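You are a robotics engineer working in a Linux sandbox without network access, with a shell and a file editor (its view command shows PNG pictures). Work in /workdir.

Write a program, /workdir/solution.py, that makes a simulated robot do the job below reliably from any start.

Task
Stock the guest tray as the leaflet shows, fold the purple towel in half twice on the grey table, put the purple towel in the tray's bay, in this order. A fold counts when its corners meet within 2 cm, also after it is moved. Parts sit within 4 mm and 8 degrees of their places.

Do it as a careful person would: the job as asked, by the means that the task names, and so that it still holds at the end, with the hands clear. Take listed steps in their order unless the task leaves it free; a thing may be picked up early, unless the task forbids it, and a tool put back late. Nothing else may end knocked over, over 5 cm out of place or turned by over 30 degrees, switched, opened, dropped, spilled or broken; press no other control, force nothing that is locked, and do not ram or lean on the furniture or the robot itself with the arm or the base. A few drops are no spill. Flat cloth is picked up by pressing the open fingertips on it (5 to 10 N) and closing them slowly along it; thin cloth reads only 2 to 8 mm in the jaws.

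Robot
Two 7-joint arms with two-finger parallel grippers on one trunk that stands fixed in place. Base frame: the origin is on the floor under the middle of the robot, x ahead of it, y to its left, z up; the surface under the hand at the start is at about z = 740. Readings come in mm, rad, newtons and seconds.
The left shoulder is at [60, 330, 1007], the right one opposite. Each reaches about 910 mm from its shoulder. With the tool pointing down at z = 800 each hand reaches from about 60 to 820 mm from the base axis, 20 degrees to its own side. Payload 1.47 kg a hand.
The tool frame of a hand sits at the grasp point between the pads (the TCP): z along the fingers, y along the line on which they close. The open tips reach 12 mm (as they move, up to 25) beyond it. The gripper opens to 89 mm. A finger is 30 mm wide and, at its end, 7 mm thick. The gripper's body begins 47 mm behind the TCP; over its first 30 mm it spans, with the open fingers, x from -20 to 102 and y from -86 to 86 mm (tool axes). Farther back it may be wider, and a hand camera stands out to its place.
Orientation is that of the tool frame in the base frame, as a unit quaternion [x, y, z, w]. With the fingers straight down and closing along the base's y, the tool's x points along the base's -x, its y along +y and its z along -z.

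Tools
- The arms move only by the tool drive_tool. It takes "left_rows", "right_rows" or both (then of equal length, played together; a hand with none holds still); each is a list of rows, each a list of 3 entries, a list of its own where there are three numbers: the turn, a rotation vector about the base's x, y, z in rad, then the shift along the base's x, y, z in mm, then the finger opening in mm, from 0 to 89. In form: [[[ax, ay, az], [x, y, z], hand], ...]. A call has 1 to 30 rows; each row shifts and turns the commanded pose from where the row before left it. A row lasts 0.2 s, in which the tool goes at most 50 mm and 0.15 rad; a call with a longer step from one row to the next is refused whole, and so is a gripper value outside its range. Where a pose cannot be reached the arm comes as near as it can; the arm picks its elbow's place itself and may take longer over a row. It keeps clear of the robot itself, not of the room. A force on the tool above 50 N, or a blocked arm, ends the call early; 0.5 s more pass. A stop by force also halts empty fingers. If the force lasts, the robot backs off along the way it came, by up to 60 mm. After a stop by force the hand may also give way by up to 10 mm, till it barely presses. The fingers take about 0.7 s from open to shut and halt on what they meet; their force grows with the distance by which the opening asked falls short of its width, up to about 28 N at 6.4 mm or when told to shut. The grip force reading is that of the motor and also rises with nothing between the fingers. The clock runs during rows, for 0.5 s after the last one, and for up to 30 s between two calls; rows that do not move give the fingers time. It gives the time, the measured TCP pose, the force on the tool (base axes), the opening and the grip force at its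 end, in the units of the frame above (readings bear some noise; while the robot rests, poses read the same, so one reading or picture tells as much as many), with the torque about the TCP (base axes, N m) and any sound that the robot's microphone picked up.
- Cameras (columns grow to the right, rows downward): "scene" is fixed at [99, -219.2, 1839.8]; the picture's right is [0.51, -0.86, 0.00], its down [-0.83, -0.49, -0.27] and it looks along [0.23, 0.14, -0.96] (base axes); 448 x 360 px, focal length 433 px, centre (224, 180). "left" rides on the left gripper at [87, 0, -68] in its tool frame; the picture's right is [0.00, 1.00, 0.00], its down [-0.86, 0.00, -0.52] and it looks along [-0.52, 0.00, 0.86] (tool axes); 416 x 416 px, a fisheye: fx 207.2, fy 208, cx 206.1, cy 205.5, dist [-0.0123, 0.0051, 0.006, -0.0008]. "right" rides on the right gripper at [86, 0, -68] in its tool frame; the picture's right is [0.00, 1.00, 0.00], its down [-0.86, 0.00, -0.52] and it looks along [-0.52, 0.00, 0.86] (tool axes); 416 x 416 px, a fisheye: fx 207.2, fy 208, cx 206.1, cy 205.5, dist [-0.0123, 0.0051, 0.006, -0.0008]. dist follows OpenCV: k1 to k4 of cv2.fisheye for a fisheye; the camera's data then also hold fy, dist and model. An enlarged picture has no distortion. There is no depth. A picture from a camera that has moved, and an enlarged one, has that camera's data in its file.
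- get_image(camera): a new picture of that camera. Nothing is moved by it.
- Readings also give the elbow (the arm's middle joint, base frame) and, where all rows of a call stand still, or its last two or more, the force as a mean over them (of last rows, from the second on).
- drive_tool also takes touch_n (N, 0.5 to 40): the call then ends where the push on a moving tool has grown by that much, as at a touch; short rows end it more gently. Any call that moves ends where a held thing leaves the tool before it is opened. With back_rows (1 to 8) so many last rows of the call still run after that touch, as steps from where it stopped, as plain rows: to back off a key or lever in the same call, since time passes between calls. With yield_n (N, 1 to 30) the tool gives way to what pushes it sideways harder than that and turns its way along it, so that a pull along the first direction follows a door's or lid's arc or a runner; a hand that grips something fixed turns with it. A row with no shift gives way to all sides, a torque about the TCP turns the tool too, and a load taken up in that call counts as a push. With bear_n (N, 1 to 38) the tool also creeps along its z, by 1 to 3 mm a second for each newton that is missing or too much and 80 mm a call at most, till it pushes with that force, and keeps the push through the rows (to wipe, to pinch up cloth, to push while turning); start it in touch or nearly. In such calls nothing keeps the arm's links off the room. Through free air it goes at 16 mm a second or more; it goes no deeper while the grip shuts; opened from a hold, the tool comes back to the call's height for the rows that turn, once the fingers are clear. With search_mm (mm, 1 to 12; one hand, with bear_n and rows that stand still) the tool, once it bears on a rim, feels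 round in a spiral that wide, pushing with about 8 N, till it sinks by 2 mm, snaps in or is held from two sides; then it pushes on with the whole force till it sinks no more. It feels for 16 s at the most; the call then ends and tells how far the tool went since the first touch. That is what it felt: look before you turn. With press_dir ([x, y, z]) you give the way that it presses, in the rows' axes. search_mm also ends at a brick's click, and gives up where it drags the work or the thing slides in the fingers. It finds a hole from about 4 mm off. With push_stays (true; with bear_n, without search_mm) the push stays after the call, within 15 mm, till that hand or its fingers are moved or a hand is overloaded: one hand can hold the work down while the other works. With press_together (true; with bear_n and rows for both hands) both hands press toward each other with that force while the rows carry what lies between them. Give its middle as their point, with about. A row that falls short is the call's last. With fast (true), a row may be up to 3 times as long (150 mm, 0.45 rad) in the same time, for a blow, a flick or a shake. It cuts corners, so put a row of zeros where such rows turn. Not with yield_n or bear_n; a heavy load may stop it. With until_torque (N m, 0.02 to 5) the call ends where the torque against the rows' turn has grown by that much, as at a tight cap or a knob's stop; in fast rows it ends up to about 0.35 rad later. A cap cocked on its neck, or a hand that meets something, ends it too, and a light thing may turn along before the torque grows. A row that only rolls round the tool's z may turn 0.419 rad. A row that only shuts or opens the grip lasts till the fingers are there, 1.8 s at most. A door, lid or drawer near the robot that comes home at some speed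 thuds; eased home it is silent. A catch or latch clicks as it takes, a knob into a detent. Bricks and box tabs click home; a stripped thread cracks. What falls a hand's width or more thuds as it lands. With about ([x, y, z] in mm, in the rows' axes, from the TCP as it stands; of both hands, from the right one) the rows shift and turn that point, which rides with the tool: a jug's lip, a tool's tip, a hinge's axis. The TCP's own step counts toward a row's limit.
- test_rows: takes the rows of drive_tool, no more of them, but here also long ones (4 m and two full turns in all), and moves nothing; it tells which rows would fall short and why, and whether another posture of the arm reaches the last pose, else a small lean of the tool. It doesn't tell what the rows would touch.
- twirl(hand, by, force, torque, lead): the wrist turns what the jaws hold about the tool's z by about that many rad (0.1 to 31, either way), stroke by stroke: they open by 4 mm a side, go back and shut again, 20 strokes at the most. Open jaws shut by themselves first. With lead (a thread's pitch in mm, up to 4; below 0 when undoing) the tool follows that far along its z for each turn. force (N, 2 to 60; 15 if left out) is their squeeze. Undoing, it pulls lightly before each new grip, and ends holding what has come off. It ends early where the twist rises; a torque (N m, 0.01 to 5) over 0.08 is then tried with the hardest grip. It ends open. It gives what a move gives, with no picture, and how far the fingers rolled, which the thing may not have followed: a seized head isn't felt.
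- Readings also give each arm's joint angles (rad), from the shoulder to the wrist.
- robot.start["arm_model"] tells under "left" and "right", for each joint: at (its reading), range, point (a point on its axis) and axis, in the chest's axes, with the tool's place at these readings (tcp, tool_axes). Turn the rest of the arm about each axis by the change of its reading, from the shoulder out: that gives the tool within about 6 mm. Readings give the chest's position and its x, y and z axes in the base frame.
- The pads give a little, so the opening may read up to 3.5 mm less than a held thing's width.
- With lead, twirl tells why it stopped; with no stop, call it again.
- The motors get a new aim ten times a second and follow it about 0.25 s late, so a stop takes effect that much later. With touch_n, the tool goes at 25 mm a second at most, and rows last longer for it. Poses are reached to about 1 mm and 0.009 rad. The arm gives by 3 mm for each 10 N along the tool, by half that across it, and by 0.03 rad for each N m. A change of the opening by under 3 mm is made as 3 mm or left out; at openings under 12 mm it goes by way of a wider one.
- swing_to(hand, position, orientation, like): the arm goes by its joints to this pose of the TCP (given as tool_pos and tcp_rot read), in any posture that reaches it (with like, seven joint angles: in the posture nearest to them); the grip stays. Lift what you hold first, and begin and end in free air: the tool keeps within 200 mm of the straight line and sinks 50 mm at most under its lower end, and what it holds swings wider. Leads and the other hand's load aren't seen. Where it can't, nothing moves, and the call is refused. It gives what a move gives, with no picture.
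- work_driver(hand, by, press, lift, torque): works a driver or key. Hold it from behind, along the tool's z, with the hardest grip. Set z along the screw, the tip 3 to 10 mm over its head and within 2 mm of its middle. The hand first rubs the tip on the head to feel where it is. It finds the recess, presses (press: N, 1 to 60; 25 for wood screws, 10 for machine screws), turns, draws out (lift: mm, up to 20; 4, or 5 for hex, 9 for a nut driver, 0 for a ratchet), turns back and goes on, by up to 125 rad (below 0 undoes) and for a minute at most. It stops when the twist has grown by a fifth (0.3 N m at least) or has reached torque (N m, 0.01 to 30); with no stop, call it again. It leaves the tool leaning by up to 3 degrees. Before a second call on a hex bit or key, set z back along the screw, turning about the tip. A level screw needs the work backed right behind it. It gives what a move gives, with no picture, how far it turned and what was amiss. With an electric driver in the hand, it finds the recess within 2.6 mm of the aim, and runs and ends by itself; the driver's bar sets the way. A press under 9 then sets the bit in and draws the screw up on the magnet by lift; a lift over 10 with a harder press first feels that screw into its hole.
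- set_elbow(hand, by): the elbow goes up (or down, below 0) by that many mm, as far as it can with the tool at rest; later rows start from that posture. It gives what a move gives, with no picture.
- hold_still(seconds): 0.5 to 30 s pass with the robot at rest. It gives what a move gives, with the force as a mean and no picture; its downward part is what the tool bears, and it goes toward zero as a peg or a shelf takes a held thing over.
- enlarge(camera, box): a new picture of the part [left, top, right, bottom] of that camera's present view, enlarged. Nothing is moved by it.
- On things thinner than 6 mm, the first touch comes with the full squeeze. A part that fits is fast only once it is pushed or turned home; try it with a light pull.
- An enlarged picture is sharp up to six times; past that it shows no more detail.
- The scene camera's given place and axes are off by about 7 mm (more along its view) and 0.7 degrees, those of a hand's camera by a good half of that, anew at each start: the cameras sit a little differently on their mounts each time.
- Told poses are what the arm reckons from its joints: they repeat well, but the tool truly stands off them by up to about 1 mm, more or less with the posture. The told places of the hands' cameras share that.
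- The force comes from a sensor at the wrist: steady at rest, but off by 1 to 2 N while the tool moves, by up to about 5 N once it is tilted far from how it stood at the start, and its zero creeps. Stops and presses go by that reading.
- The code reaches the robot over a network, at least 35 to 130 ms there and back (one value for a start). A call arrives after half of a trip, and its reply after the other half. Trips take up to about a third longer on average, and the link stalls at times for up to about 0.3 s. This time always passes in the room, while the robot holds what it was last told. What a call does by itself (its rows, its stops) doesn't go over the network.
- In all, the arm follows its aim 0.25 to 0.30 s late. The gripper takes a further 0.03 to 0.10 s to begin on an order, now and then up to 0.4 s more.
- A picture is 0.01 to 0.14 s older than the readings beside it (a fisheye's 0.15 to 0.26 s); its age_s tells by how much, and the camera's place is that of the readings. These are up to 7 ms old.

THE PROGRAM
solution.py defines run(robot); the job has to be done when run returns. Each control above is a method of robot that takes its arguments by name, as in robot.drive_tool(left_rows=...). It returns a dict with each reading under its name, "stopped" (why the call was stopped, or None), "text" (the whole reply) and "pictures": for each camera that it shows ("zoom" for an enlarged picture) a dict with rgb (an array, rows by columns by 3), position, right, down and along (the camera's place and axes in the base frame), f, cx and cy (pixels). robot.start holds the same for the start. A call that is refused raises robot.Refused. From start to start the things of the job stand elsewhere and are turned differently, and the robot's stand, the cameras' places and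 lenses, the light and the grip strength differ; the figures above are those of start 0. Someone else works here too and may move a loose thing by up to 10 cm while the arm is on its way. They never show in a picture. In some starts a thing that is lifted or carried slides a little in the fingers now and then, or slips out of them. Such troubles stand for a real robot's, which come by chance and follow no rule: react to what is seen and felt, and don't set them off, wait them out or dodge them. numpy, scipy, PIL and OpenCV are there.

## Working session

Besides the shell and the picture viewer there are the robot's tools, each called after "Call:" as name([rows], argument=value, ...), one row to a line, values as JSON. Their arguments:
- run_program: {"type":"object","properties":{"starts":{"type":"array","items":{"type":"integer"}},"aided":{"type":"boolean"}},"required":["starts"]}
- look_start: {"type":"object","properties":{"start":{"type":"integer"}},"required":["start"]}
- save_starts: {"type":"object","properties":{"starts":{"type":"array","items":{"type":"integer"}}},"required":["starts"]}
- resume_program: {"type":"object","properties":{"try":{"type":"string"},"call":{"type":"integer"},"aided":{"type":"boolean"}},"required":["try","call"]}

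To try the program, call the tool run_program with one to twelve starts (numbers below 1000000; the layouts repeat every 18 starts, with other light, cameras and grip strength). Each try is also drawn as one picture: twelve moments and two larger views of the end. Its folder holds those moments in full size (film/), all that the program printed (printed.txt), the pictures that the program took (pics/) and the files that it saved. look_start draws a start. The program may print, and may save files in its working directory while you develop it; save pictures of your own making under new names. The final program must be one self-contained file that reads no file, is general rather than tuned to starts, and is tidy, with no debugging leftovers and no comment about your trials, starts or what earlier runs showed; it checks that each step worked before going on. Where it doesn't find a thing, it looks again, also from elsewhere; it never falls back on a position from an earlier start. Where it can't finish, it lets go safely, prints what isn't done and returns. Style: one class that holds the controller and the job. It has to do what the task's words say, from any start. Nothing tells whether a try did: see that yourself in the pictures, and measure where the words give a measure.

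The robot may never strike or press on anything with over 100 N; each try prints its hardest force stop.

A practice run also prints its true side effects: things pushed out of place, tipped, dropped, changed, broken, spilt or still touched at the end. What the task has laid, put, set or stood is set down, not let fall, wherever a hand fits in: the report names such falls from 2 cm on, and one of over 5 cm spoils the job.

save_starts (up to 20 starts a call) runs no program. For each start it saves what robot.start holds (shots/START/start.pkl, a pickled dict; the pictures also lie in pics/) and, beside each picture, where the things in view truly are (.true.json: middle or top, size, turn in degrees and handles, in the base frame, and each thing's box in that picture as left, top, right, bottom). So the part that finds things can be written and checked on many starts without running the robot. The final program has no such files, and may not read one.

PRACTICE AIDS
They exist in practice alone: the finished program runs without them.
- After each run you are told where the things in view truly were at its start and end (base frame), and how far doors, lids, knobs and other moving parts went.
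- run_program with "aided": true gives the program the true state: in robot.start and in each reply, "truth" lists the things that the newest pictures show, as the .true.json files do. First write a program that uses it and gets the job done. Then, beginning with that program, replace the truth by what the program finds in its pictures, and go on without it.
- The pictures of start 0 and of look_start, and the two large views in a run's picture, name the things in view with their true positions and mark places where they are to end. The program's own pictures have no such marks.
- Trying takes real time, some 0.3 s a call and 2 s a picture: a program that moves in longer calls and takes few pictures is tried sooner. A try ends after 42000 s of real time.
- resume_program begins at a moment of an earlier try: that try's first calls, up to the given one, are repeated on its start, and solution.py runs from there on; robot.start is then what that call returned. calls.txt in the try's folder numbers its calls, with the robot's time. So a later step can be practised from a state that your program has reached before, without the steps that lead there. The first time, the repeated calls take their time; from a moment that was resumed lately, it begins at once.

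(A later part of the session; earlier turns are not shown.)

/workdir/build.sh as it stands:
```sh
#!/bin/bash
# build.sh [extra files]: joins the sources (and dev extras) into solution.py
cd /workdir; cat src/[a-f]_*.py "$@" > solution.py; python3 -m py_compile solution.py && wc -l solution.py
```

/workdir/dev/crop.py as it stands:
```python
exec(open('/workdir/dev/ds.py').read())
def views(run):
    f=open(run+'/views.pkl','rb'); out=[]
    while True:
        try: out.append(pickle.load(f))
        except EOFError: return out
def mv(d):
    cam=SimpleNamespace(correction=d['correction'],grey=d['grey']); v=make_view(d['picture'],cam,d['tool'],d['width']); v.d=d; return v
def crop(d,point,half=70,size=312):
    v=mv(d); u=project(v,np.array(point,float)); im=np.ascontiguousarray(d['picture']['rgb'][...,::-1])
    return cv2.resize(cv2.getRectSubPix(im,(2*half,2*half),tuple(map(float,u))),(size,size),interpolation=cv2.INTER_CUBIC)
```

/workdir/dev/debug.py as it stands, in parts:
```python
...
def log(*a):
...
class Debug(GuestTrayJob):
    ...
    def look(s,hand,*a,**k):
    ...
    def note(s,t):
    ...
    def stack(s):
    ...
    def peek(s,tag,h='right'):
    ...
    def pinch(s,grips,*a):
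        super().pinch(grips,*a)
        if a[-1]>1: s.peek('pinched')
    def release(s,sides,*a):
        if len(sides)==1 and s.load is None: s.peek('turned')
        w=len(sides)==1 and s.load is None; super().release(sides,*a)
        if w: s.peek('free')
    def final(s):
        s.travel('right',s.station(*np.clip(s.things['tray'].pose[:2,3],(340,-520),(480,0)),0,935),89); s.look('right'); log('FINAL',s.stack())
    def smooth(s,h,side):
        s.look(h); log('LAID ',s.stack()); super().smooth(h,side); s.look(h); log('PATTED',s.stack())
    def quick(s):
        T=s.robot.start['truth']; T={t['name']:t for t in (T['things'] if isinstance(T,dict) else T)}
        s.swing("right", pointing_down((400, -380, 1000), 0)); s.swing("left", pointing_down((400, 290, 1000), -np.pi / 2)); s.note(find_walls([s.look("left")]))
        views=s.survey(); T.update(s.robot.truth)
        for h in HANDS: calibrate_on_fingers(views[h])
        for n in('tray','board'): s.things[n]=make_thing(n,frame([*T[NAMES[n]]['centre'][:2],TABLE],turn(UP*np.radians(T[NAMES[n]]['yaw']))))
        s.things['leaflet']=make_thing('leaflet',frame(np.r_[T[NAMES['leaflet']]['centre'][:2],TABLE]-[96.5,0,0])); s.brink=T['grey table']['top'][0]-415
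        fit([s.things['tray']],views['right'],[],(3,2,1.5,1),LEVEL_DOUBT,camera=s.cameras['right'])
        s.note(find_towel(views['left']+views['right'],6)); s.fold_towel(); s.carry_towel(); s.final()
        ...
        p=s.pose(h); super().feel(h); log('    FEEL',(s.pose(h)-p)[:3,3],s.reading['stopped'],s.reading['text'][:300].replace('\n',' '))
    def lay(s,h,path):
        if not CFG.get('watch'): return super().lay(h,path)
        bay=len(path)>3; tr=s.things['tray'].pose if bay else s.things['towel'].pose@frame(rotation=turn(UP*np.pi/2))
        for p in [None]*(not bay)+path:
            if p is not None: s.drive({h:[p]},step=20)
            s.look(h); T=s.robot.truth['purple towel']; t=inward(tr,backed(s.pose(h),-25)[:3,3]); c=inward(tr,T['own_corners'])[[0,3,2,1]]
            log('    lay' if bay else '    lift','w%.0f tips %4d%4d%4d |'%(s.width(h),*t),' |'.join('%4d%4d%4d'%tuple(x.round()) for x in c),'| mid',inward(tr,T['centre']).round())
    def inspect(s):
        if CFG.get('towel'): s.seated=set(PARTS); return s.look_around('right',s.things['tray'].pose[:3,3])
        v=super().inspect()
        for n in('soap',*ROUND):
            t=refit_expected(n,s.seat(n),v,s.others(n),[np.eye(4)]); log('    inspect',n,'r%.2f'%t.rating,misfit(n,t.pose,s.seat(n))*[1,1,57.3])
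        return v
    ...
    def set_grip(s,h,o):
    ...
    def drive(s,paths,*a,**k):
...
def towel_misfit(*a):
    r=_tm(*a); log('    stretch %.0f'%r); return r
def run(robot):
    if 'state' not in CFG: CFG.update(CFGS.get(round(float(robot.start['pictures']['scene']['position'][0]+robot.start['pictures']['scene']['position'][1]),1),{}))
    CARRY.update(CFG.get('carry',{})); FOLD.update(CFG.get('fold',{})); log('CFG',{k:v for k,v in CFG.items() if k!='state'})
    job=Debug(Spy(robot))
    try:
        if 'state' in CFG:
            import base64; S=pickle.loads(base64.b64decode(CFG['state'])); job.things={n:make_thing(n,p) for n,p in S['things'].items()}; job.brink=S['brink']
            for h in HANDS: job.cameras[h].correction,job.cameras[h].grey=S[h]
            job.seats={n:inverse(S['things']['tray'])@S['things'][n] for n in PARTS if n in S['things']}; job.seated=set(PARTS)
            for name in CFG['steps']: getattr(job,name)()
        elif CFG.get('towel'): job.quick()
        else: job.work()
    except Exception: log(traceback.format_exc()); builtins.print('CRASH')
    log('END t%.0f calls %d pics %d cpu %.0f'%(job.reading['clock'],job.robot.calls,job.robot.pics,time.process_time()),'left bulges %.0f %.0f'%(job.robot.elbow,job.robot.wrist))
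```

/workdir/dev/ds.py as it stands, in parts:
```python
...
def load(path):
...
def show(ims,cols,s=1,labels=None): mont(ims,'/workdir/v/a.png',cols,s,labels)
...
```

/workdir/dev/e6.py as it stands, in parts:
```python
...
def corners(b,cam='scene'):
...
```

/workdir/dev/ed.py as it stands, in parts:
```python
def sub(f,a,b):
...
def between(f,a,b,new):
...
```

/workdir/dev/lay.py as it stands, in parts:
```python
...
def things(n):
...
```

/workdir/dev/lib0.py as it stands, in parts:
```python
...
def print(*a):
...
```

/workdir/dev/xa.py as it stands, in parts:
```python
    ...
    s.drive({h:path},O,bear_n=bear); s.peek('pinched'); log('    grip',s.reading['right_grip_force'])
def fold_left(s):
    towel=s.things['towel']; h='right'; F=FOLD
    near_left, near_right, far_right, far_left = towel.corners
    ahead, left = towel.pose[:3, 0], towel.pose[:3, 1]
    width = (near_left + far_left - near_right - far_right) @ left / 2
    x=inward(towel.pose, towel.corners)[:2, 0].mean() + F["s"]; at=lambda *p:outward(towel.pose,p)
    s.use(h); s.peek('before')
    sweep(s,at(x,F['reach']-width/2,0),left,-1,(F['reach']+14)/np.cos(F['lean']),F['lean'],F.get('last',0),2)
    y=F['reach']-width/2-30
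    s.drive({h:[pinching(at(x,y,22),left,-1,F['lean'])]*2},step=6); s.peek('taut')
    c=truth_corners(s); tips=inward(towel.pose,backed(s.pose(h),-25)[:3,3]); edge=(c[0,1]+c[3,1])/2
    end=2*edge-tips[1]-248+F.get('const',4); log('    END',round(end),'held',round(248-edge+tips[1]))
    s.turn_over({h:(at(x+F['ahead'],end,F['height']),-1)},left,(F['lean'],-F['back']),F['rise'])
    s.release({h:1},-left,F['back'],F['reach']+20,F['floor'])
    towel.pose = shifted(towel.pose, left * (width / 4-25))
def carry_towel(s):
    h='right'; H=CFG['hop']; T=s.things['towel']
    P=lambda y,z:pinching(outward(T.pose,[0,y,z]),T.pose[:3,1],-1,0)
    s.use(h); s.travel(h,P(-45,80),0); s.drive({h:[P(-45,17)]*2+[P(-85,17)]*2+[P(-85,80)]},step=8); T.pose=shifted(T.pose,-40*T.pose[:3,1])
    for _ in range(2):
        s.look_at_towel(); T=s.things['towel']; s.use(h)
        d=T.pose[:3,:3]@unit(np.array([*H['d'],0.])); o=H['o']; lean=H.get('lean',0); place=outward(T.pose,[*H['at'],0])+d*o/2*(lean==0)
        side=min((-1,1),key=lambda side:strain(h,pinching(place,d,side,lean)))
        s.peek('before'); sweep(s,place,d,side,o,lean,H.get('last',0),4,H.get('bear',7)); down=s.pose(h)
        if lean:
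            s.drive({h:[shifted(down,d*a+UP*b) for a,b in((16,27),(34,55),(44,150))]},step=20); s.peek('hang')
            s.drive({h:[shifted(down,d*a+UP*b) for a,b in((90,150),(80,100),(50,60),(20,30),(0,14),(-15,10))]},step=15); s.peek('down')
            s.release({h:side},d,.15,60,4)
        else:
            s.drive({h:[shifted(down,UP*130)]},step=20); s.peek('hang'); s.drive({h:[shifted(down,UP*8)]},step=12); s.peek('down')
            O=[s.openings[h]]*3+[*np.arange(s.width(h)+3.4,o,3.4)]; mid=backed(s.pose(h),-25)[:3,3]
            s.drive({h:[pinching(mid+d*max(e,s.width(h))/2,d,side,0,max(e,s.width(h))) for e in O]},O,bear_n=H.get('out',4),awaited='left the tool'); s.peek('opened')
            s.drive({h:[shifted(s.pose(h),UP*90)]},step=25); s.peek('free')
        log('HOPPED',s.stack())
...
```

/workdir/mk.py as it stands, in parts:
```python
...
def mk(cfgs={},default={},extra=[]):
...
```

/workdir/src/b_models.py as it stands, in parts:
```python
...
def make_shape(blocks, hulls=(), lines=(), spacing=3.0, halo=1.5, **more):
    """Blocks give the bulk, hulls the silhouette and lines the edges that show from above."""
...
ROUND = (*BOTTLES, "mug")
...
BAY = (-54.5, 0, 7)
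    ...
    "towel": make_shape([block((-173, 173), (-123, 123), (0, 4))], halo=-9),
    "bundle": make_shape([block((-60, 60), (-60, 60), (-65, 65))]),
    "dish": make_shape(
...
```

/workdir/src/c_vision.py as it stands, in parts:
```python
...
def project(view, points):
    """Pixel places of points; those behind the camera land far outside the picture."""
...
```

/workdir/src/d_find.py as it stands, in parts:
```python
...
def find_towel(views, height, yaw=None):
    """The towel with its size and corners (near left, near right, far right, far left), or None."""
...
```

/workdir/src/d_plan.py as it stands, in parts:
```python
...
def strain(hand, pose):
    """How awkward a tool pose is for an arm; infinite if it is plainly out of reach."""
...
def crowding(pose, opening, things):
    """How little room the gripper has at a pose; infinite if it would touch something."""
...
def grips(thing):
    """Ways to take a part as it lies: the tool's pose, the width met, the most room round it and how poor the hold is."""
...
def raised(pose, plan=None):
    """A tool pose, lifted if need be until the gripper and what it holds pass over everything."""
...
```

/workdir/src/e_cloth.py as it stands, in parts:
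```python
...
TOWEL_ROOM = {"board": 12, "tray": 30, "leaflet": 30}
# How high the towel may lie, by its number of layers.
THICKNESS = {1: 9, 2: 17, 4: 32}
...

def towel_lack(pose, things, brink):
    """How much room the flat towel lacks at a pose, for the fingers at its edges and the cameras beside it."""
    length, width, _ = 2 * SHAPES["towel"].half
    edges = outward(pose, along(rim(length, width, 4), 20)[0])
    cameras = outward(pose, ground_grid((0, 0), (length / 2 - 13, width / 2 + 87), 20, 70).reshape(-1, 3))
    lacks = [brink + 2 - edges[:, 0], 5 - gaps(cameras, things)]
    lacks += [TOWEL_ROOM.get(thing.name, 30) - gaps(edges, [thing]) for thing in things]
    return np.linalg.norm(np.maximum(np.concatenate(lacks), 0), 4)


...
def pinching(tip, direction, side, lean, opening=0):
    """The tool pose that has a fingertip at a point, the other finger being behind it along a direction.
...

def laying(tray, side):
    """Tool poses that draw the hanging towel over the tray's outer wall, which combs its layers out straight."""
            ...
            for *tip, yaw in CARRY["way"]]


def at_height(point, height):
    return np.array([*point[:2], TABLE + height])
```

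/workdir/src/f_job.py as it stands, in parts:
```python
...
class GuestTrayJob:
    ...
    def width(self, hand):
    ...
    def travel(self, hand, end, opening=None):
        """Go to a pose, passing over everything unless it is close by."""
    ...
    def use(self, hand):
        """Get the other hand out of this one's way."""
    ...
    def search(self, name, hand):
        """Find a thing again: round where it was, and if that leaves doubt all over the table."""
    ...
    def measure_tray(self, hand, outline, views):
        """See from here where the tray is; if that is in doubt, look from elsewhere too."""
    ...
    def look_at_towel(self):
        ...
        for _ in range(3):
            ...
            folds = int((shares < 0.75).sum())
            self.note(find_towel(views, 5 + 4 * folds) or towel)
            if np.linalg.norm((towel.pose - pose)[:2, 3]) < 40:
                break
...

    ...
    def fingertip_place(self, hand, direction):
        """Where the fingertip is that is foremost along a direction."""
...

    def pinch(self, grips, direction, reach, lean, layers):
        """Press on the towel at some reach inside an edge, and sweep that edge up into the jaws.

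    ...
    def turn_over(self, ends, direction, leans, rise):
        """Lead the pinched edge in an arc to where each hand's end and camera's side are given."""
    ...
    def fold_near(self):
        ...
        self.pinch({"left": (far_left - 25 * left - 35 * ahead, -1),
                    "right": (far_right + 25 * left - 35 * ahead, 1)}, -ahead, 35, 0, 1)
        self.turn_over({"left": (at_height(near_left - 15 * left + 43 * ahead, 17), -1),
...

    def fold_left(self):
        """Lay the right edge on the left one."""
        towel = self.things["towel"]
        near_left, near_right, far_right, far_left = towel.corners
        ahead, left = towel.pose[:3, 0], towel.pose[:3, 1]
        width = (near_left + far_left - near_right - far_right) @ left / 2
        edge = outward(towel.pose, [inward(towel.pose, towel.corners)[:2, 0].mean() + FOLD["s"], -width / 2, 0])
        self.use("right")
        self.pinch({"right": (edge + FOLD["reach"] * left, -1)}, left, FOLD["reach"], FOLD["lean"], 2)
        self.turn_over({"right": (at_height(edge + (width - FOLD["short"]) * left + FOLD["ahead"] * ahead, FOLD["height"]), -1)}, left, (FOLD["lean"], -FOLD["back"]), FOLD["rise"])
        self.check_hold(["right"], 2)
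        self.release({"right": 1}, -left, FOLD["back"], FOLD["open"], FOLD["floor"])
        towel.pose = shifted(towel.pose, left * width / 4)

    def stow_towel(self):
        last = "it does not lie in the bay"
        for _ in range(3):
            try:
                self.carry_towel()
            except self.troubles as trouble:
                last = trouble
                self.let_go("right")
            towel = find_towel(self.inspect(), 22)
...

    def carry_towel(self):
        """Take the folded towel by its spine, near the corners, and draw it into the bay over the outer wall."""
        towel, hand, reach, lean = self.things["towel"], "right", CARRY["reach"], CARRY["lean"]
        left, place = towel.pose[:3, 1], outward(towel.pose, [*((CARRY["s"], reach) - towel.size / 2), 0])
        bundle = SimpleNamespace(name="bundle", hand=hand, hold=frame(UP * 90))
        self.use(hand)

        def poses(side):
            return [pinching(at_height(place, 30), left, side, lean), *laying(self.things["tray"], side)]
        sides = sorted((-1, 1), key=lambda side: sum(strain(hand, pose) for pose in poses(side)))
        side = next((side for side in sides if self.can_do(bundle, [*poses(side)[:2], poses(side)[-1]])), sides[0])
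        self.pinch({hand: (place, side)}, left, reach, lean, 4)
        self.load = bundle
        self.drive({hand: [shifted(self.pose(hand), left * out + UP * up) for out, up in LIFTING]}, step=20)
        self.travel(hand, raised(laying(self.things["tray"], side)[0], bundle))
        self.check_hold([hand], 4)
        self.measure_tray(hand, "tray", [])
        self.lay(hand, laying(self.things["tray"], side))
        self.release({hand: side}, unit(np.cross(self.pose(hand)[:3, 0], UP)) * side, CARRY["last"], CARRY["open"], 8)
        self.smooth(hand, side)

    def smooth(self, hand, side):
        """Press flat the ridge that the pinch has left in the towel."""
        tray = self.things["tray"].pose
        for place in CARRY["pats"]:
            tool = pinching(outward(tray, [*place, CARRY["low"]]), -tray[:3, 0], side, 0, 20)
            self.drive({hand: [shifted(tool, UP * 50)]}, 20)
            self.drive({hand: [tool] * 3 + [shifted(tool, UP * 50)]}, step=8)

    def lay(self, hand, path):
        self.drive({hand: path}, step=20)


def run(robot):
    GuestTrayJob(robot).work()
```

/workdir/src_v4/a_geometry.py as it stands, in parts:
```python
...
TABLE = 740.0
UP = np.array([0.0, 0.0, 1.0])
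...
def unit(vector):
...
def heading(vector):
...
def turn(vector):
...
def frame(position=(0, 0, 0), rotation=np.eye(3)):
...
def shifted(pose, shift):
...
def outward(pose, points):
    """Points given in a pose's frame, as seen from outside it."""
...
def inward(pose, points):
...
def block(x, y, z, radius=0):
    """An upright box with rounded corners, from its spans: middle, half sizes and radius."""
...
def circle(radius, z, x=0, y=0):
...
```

```bash
cd /workdir; cat > dev/t26.py <<'EOF'
exec(open('/workdir/dev/crop.py').read())
import re,glob
S=[]
for run in sum([sorted(glob.glob('runs/%s_start*'%r)) for r in sys.argv[1:]],[]):
    L=open(run+'/out.txt').read().split('\n'); D=views(run)
    try: a=[int(re.search(r'pic(\d+)',l).group(1)) for l in L if 'HALF' in l and ' pic' in l][0]
    except IndexError: continue
    flat=[int(re.search(r'pic(\d+)',l).group(1)) for l in L if ' towel ' in l and ' pic' in l and ' err [[' in l][-1]
    c=np.array(D[a+1]['truth']['purple towel']['own_corners']); c0=np.array(D[a]['truth']['purple towel']['own_corners'])
    if abs(c-c0).max()>4: print('moving',run,(c-c0).round().tolist()); continue
    S.append(dict(run=run[5:],half=[D[a-1],D[a]],flat=[D[flat-1],D[flat]],c=c,cf=np.array(D[flat]['truth']['purple towel']['own_corners'])))
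pickle.dump(S,open('dev/half.pkl','wb')); print(len(S))
EOF
python3 dev/t26.py 025 026 027 032 040
cat > dev/t27.py <<'EOF'
exec(open('/workdir/dev/crop.py').read())
S=pickle.load(open('dev/half.pkl','rb')); R=[]
for s in S:
    V=[mv(d) for d in s['half']]; t=find_towel(V,9); c=inward(t.pose,s['c']); k=inward(t.pose,t.corners)
    l,r=(c[0]+c[3])/2,(c[1]+c[2])/2
    R.append([r[0]-l[0],r[0]-l[0]-(k[1,0]-k[0,0]),l[1]-k[0,1],r[1]-k[1,1],c[3,1]-k[0,1],c[1,1]-k[1,1],l[1]+r[1],l[1]+r[1]-k[0,1]-k[1,1],c[3,1]-c[0,1],c[3,0]-c[0,0],c[2,0]-c[1,0]])
R=np.array(R); print('a_pose a_near Ly Ry c3y c1y sum_pose sum_near skew f1L f1R'); print(R.mean(0)); print(R.std(0)); print(R.min(0)); print(R.max(0))
EOF
python3 dev/t27.py
```

```text
53
a_pose a_near Ly Ry c3y c1y sum_pose sum_near skew f1L f1R
[ 4.4   4.33 -4.55 -0.88 -0.53 -6.02 -5.43 -5.43  8.05  6.34 -3.  ]
[ 4.93  3.18  2.26  2.56  1.91  2.81  4.34  4.34  2.31 14.83 13.37]
[-12.17  -7.45  -8.89  -7.87  -4.88 -13.35 -16.76 -16.76   0.03  -3.05 -12.02]
[11.4  10.81  2.31  4.13  6.42 -0.46  6.45  6.45 13.13 67.2  52.04]
```

```bash
cd /workdir; cat > dev/t27.py <<'EOF'
exec(open('/workdir/dev/crop.py').read())
S=pickle.load(open('dev/half.pkl','rb')); R=[]
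def stats(R,h): R=np.array(R); print(h); print(R.mean(0)); print(R.std(0)); print(R.min(0)); print(R.max(0))
for s in S:
    t=find_towel([mv(d) for d in s['flat']],5); R.append([*(s['c']-s['cf'])[:2,:2].ravel(),*(s['cf']-t.corners)[:2,:2].ravel()])
stats(R,'moved c0 xy c1 xy | flat err c0 c1')
R=[]
for s in S:
    r=[]
    for d in s['half']:
        t=find_towel([mv(d)],9); c=inward(t.pose,s['c']); k=inward(t.pose,t.corners); r+=[c[3,1]-k[0,1],c[1,1]-k[1,1]]
    R.append(r)
stats(R,'left cam: c3y c1y, right cam: c3y c1y')
ims=[]
for s in S[::7]:
    for d,i in zip(s['half'],(0,1)):
        v=mv(d); im=np.clip(crop(d,s['c'][i]+[15,0,0],30,200)*1.4,0,255).astype('u1'); u0=project(v,s['c'][i]+[15,0,0])
        for c in s['c']: cv2.circle(im,tuple(((project(v,c)-u0)*200/60+100).astype(int).tolist()),2,(0,255,0),-1)
        ims.append(im)
show(ims,6,1)
EOF
python3 dev/t27.py; sed -n 3,24p src/d_find.py
```

```text
moved c0 xy c1 xy | flat err c0 c1
[ 2.47 -1.3   7.38 -0.64 -1.85  1.03 -0.24 -1.26]
[2.38 1.17 2.93 1.45 1.51 1.77 1.45 1.45]
[-3.   -4.   -3.   -4.   -4.5  -1.66 -3.78 -8.61]
[ 7.    1.   14.    3.    1.5   8.28  6.71  1.14]
left cam: c3y c1y, right cam: c3y c1y
[-0.15 -7.22 -3.15 -0.62]
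[1.7  4.14 2.19 1.02]
[ -4.35 -14.77 -15.19  -3.53]
[ 4.13 10.26  0.17  1.52]
def colour_map(view, name):
    """How much each pixel has the colour of a thing, from 0 to 1."""
    if name not in view.colours:
        hue, tolerance, saturation = COLOURS[name]
        light, a, b = np.moveaxis(view.lab, -1, 0)
        off = np.abs(wrap(np.arctan2(b, a) - np.radians(hue))) / np.radians(tolerance)
        vivid = np.hypot(a, b) / (light + 16) / saturation
        share = np.clip(2.5 - 2 * off, 0, 1) * np.clip(5 * vivid - 4.5, 0, 1) * (light > 4)
        view.colours[name] = share.astype(np.float32)
    return view.colours[name]


def mosaic(views, name, ground):
    """How much the points of a grid have the colour of a thing, as a mean over views."""
    total, count = 0, 0.2
    for view in views:
        pixels = project(view, ground)
        room = sample(view.room, pixels)
        total, count = total + room * sample(colour_map(view, name), pixels), count + room
    return total / count
```

View /workdir/v/a.png

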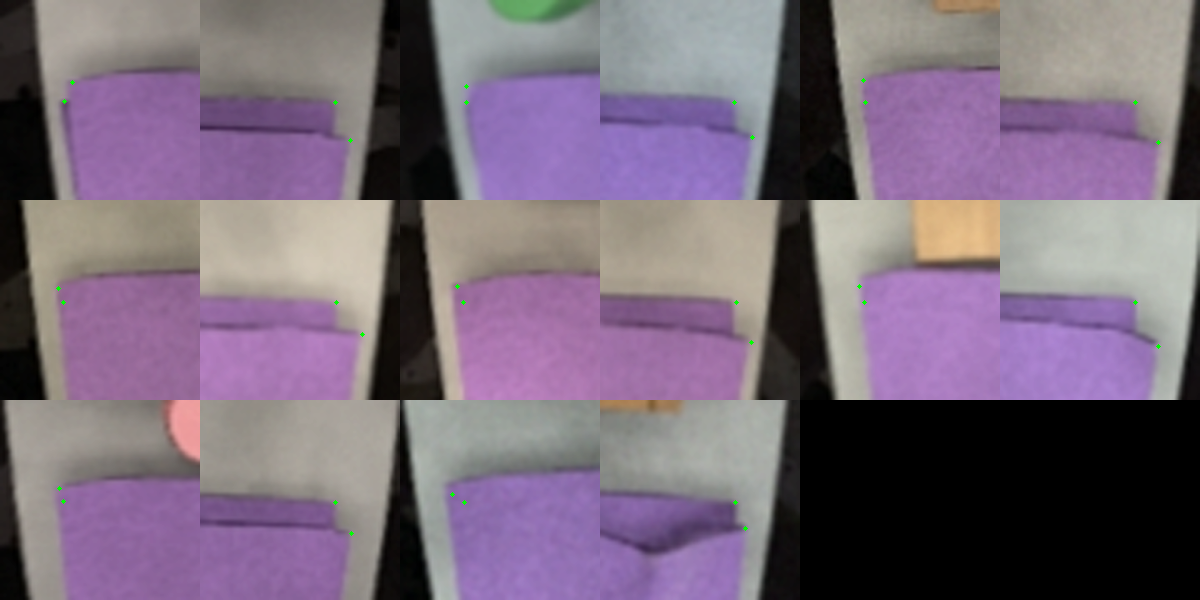

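```bash
cd /workdir; cp -r src src_v5; cat dev/ed.py; grep -h HALF runs/040_start*/out.txt | sed 's/.*HALF//' | tr -s ' ' | tr '\n' ';'; echo; sed -n '/^def raised/,/^def takings/p' src/d_plan.py; diff <(sed -n '/def pinch/,/def turn_over/p' src_v4/f_job.py) <(sed -n '/def pinch/,/def turn_over/p' src/f_job.py)
cat > dev/t27.py <<'EOF'
exec(open('/workdir/dev/crop.py').read())
S=pickle.load(open('dev/half.pkl','rb'))
def stats(R,h): R=np.array(R); print(h); print(R.mean(0)); print(R.std(0)); print(R.min(0)); print(R.max(0))
R=[];Q=[]
for s in S:
    A,B=[find_towel([mv(d)],9).corners for d in s['half']]; k=np.array([A[0],B[1],B[2],A[3]])
    F=frame((k[0]+k[1])/2,turn(UP*(heading(k[0]-k[1])-np.pi/2))); c=inward(F,s['c']); l,r=(c[0]+c[3])/2,(c[1]+c[2])/2
    if abs(c[3,0]-c[0,0])<20: R.append([r[0]-l[0],c[1,0]-c[0,0],c[2,0]-c[3,0],l[1]+r[1],c[2,1]+c[3,1],*inward(F,k)[:,1],*inward(F,k)[2:,0]])
    A,B=[find_towel([mv(d)],5).corners for d in s['flat']]; k=np.array([A[0],B[1],B[2],A[3]]); t=find_towel([mv(d) for d in s['flat']],5)
    Q.append([(s['cf']-k)[:,:2].ravel(),(s['cf']-t.corners)[:,:2].ravel()])
stats(R,'a a10 a23 sum sum23 ky farx'); stats(np.array(Q)[:,0],'flat per side'); stats(np.array(Q)[:,1],'flat both')
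EOF
python3 dev/t27.py
```

```text
def sub(f,a,b):
    s=open(f).read(); assert s.count(a)==1,(f,a,s.count(a)); open(f,'w').write(s.replace(a,b))
def between(f,a,b,new):
    s=open(f).read(); i=s.index(a); j=s.index(b,i); open(f,'w').write(s[:i]+new+s[j:])
A,B,C,D,P,E,F=['/workdir/src/'+n+'.py' for n in 'a_geometry b_models c_vision d_find d_plan e_cloth f_job'.split()]
 left [7. 8. 9.] right [-5. 10. 11.] top 16; left [ 2. 8. 10.] right [-5. 10. 10.] top 16; left [-0. 5. 11.] right [-3. 6. 10.] top 14; left [ 1. 8. 10.] right [-7. 10. 10.] top 19; left [4. 8. 9.] right [-5. 9. 11.] top 17; left [6. 8. 9.] right [-11. 9. 11.] top 19; left [ 4. 9. 12.] right [-5. 13. 15.] top 18; left [ 3. 10. 8.] right [-7. 13. 9.] top 18; left [-1. 6. 10.] right [-0. 6. 15.] top 23; left [67. 5. 18.] right [51. 7. 20.] top 26; left [3. 8. 9.] right [-6. 9. 10.] top 15; left [-1. 6. 10.] right [-8. 9. 9.] top 17;
def raised(pose, plan=None):
    """A tool pose, lifted if need be until the gripper and what it holds pass over everything."""
    points = gripper_points(50)
    if plan:
        points = np.r_[points, outward(plan.hold, box_corners(SHAPES[plan.name].half))]
    return shifted(pose, UP * max(0, CLEAR - outward(pose, points)[:, 2].min()))


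def route(hand, start, end, plan=None):
    """Poses that lead up, across and down from one pose to another."""
    across = glide(hand, raised(start, plan), raised(end, plan), 5)
    return [raised(pose, plan) for pose in (start, *across)] + [end]
8c8
<         openings = [opening] * 6 + [*np.linspace(opening, 5 + 3 * layers, 9)]
---
>         openings = [opening] * 7 + [*np.arange(opening - 3.4, 5 + 3 * layers, -3.4)]
17c17
<         self.drive({hand: path + path[-1:] * 2 for hand, path in paths.items()}, openings + [0, 0], bear_n=7)
---
>         self.drive({hand: path + path[-1:] * 2 for hand, path in paths.items()}, openings + [0, 0], bear_n=CARRY['bear'] if layers == 4 else 7)
27c27
<         openings = np.linspace(max(self.width(hand) for hand in sides), opening, 7)[1:]
---
>         openings = np.arange(opening, max(self.width(hand) for hand in sides) + 3, -3.4)[::-1]
a a10 a23 sum sum23 ky farx
[   3.19    7.67   -1.29    0.4     9.82  127.81 -127.81 -122.97  125.08  150.59  140.41]
[2.36 3.59 1.86 1.54 2.42 1.49 1.49 3.44 1.39 7.83 1.36]
[  -2.93   -1.43   -6.3    -2.55    4.13  122.03 -130.86 -127.15  119.73  138.4   133.62]
[  10.15   18.65    2.17    5.1    15.1   130.86 -122.03 -101.6   127.5   160.89  142.79]
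flat per side
[-1.89  0.98 -0.23 -1.14 -2.82 -0.81  2.1   0.26]
[1.62 1.87 1.36 1.4  1.36 1.16 1.17 1.52]
[-4.5  -2.48 -3.67 -8.17 -7.39 -6.87 -0.5  -3.29]
[2.9  9.07 6.08 1.31 2.5  1.29 4.6  3.96]
flat both
[-1.85  1.03 -0.24 -1.26 -2.84 -0.93  2.12  0.4 ]
[1.51 1.77 1.45 1.45 1.39 1.17 1.14 1.31]
[-4.5  -1.66 -3.78 -8.61 -6.89 -6.56 -0.5  -2.97]
[1.5  8.28 6.71 1.14 2.5  1.16 4.5  3.5 ]
```

```bash
cd /workdir; cat > /tmp/e1.py <<'EOF'
exec(open('/workdir/dev/ed.py').read())
between(E,'# How high the towel may lie','def towel_lack','''# By the towel's number of layers: how high it may lie, and the opening that holds a ridge of it without creasing it.
THICKNESS = {1: 9, 2: 17, 4: 32}
SQUEEZE = {1: 0, 2: 14, 4: 24}
FOLD = dict(reach=50, more=6, ahead=0, drag=40)
CARRY = dict(way=1, at=(0, 0, 0), fixed=0.5, bear=4)


''')
between(E,'def laying','def at_height','')
sub(B,'make_shape([block((-60, 60), (-60, 60), (-65, 65))])','make_shape([block((-68, 68), (-50, 50), (-50, 50))])')
sub(F,'''            self.note(find_towel(views, 5 + 4 * folds) or towel)
''','''            towel = find_towel(views, 5 + 4 * folds) or towel
            for near, view in enumerate(views):
                side = find_towel([view], 5 + 4 * folds)
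                if side and np.linalg.norm(side.corners[near] - towel.corners[near]) < 18:
                    towel.corners[near] = side.corners[near]
            self.note(towel)
''')
between(F,'    def pinch(self','    def turn_over','''    def pinch(self, grips, direction, opening, lean, layers):
        """Press on the towel with one finger, and sweep a ridge up against it with the other, along a direction.

        grips gives for each hand the first finger's place and its camera's side.
        """
        height, least = max(THICKNESS[layers], 6 + opening * np.sin(lean)), max(SQUEEZE[layers], 8)
        openings = [opening] * 7 + [*np.arange(least + 3.4, opening - 3, 3.4)[::-1], least, least]
        paths = {hand: [pinching(at_height(place, height), direction, side, lean, each) for each in openings]
                 for hand, (place, side) in grips.items()}
        for hand, path in paths.items():
            self.travel(hand, shifted(path[0], UP * 50), opening)
        self.drive({hand: path[:2] for hand, path in paths.items()}, step=20)
        views = [self.look(hand) for hand in grips]
        if towel_misfit(self.things["towel"], views, THICKNESS[layers] + 5) > 40 + 60 * len(views):
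            raise RuntimeError("the towel has moved")
        self.drive(paths, openings[:-2] + [SQUEEZE[layers]] * 2, bear_n=7)
        for hand in grips:
            while self.openings[hand] and self.reading[hand + "_grip_force"] < 1.2 * layers:
                self.set_grip(hand, self.openings[hand] - 3.5 if self.openings[hand] > 16 else 0)
        self.check_hold(grips, layers)

    def check_hold(self, hands, layers):
        if min(self.width(hand) for hand in hands) < 2.2 * layers:
            raise RuntimeError("the towel is not between the fingers")

    def release(self, sides, direction, lean, opening, floor):
        """Open the jaws back from their foremost fingers, above a floor, and comb the held edge over with those."""
        paths = {}
        openings = np.arange(opening, max(self.width(hand) for hand in sides) + 3, -5.5)[::-1]
        for hand, side in sides.items():
            tip = self.fingertip_place(hand, direction)
            paths[hand] = [pinching([*tip[:2], max(tip[2], TABLE + floor + (each + 7) * np.sin(lean))],
                                    direction, side, lean, each) for each in openings]
        if self.drive(paths, openings, awaited="left the tool"):
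            self.drive({hand: path[-1:] * 3 for hand, path in paths.items()}, opening, step=15)
        self.drive({hand: [shifted(path[-1], UP * up - direction * 28) for up in (2, 90)]
                    for hand, path in paths.items()}, step=20)

''')
sub(F,'-ahead, 35, 0, 1)','-ahead, 45, 0, 1)')
between(F,'    def fold_left','    def stow_towel','''    def fold_left(self):
        """Lay the right edge on the left one, then draw the towel by its spine, which settles the crease."""
        towel, hand = self.things["towel"], "right"
        near_left, near_right = towel.corners[:2]
        left = unit(near_left - near_right)
        ahead, middle = np.cross(left, UP), (near_left + near_right) / 2
        self.use(hand)
        self.pinch({hand: (near_right + 75 * ahead + FOLD["reach"] * left, -1)}, left, FOLD["reach"] + 10, 0.1, 2)
        end = near_left + (75 + FOLD["ahead"]) * ahead - (FOLD["reach"] - FOLD["more"]) * left
        self.turn_over({hand: (at_height(end, 30), -1)}, left, (0.1, -0.3), 70)
        self.check_hold([hand], 2)
        self.release({hand: 1}, -left, 0.3, 68, 14)
        self.settle(hand, middle + 86 * ahead + 20 * left, left)
        towel.pose = shifted(towel.pose, left * (62 - FOLD["drag"]))

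    def settle(self, hand, place, left):
        start = pinching(at_height(place, 17), left, -1, 0)
        end = shifted(start, -left * FOLD["drag"])
        self.drive({hand: [shifted(start, UP * 50)] * 2}, 0)
        self.drive({hand: [start, start, end, end, shifted(end, UP * 50)]}, step=8)

''')
between(F,'    def carry_towel','def run(robot)','''    def carry_towel(self):
        """Gather the folded towel across its middle, stand it in the bay and spread it out again."""
        towel, hand = self.things["towel"], "right"
        ahead = towel.pose[:3, 0] * CARRY["way"]
        place = outward(towel.pose, CARRY["at"]) + 44 * ahead
        side = min((-1, 1), key=lambda side: strain(hand, pinching(place, ahead, side, 0)))
        self.use(hand)
        self.pinch({hand: (place, side)}, ahead, 88, 0, 4)
        self.load = SimpleNamespace(name="bundle", hand=hand, hold=frame(UP * 45))
        self.drive({hand: [raised(self.pose(hand), self.load)]}, step=20)
        way = min((-1, 1), key=lambda way: self.spreading_strain(hand, way, side))
        self.travel(hand, raised(self.spreading(way, side, self.width(hand)), self.load))
        self.check_hold([hand], 4)
        self.measure_tray(hand, "tray", [])
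        self.drive({hand: [self.spreading(way, side, self.width(hand))]}, step=12)
        openings = [self.openings[hand]] * 3 + [*np.arange(88, self.width(hand) + 3, -3.4)[::-1]]
        self.load = None
        if self.drive({hand: [self.spreading(way, side, each) for each in openings]}, openings, bear_n=CARRY["bear"],
                      awaited="left the tool"):
            self.drive({hand: [self.spreading(way, side, 88)] * 4}, 88)
        self.drive({hand: [shifted(self.pose(hand), UP * 90)]}, step=25)

    def spreading_strain(self, hand, way, side):
        pose = self.spreading(way, side, 88)
        return strain(hand, pose) + crowding(pose, 88, [self.things[name] for name in (*ROUND, "leaflet")])

    def spreading(self, way, side, opening):
        tray = self.things["tray"].pose
        direction = tray[:3, 1] * way
        tip = outward(tray, BAY) + UP * 22 + direction * (44 - CARRY["fixed"] * (88 - opening))
        return pinching(tip, direction, side, 0, opening)


''')
EOF
python3 /tmp/e1.py; python3 - <<'EOF'
exec(open('/workdir/dev/ed.py').read())
G='/workdir/dev/debug.py'
between(G,'    def smooth(s,h,side):','    def quick','''    def settle(s,h,*a):
        s.look(h); log('FOLDED',s.stack()); super().settle(h,*a)
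''')
between(G,'    def lay(s,h,path):','    def inspect','''    def measure_tray(s,h,*a):
        if s.load and s.load.name=='bundle': s.peek('hang')
        super().measure_tray(h,*a)
''')
sub(G,"        if a[-1]>1: s.peek('pinched')","        if a[-1]>1: s.peek('pinched'); log('    force',s.reading['right_grip_force'])")
between(G,'    def release(s,sides,*a):','    def final','')
EOF
cat > sm.py <<'EOF'
import sys,re,glob,numpy as np
def st(l):
    m=re.search(r'(  0,  0,.*) top (\d+) SPREAD (\d+)',l)
    if not m: return '?'
    n=np.array(re.findall(r'-?\d+',m.group(1)),int).reshape(4,3); return ' '.join('%d,%d'%tuple(x[:2]) for x in n[1:])+' t%s S%s'%m.group(2,3)
for d in sorted(glob.glob('/workdir/runs/%s_start*'%sys.argv[1]),key=lambda d:open(d+'/out.txt').readline()):
    L=open(d+'/out.txt').read().split('\n'); c=eval(L[0][4:]); out='%3s %s'%(d.split('start')[1],' '.join(str(list(c[k].values())).replace(' ','') for k in('carry','fold') if k in c))
    h=[l for l in L if 'HALF' in l and ' pic' in l]
    if h: n=re.findall(r'-?\d+',h[0].split('HALF')[1]); out+=' | %s,%s %s,%s'%(n[0],n[1],n[3],n[4])
    P=[(re.search(r' w *([\d.]+) tips',l).group(1),L[i+1].split()[-1]) for i,l in enumerate(L) if 'PEEK pinched' in l]
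    out+=' | '+' '.join('w%.0f/%.0fN'%tuple(map(float,p)) for p in P)
    for k,t in(('FOLDED','F'),('    pic','D'),('FINAL','B')):
        l=[l for l in L if l.startswith(k) and 'SPREAD' in l and(t!='D' or 'BAY' not in l)]
        if l: out+=' | %s %s'%(t,st(l[0]))
    l=[l for l in L if 'PEEK hang' in l]
    if l: n=np.array(re.findall(r'-?\d+',l[0].split('tips')[1].split('mid')[0]),float).reshape(5,3); out+=' hang %s'%','.join('%.0f'%x for x in np.linalg.norm(n[1:]-n[0],axis=1))
    b=[l for l in L if 'BAY' in l]
    if b: n=re.findall(r'-?\d+',b[-1].split('BAY')[1]); out+=' at %s,%s %sdeg'%(n[0],n[1],n[-1])
    out+=''.join(' !!'+l.strip()[22:80] for l in L if 'TROUBLE' in l)+' search'*any('search' in l for l in L)
    print(out)
EOF
cat > b1.py <<'EOF'
from mk import mk
V=[dict(way=1,fixed=.5),dict(way=1,fixed=1),dict(way=-1,fixed=.5),dict(way=-1,fixed=0)]
S=[0,3,8,10, 11,1,2,12, 13,14,17,35]
order=[0,1,2,3, 3,0,1,2, 0,1,2,3]
mk({s:dict(towel=1,watch=1,carry=V[k]) for s,k in zip(S,order)})
EOF
python3 b1.py
```

```text
1737 solution.py
[0, 3, 8, 10, 11, 1, 2, 12, 13, 14, 17, 35]
```

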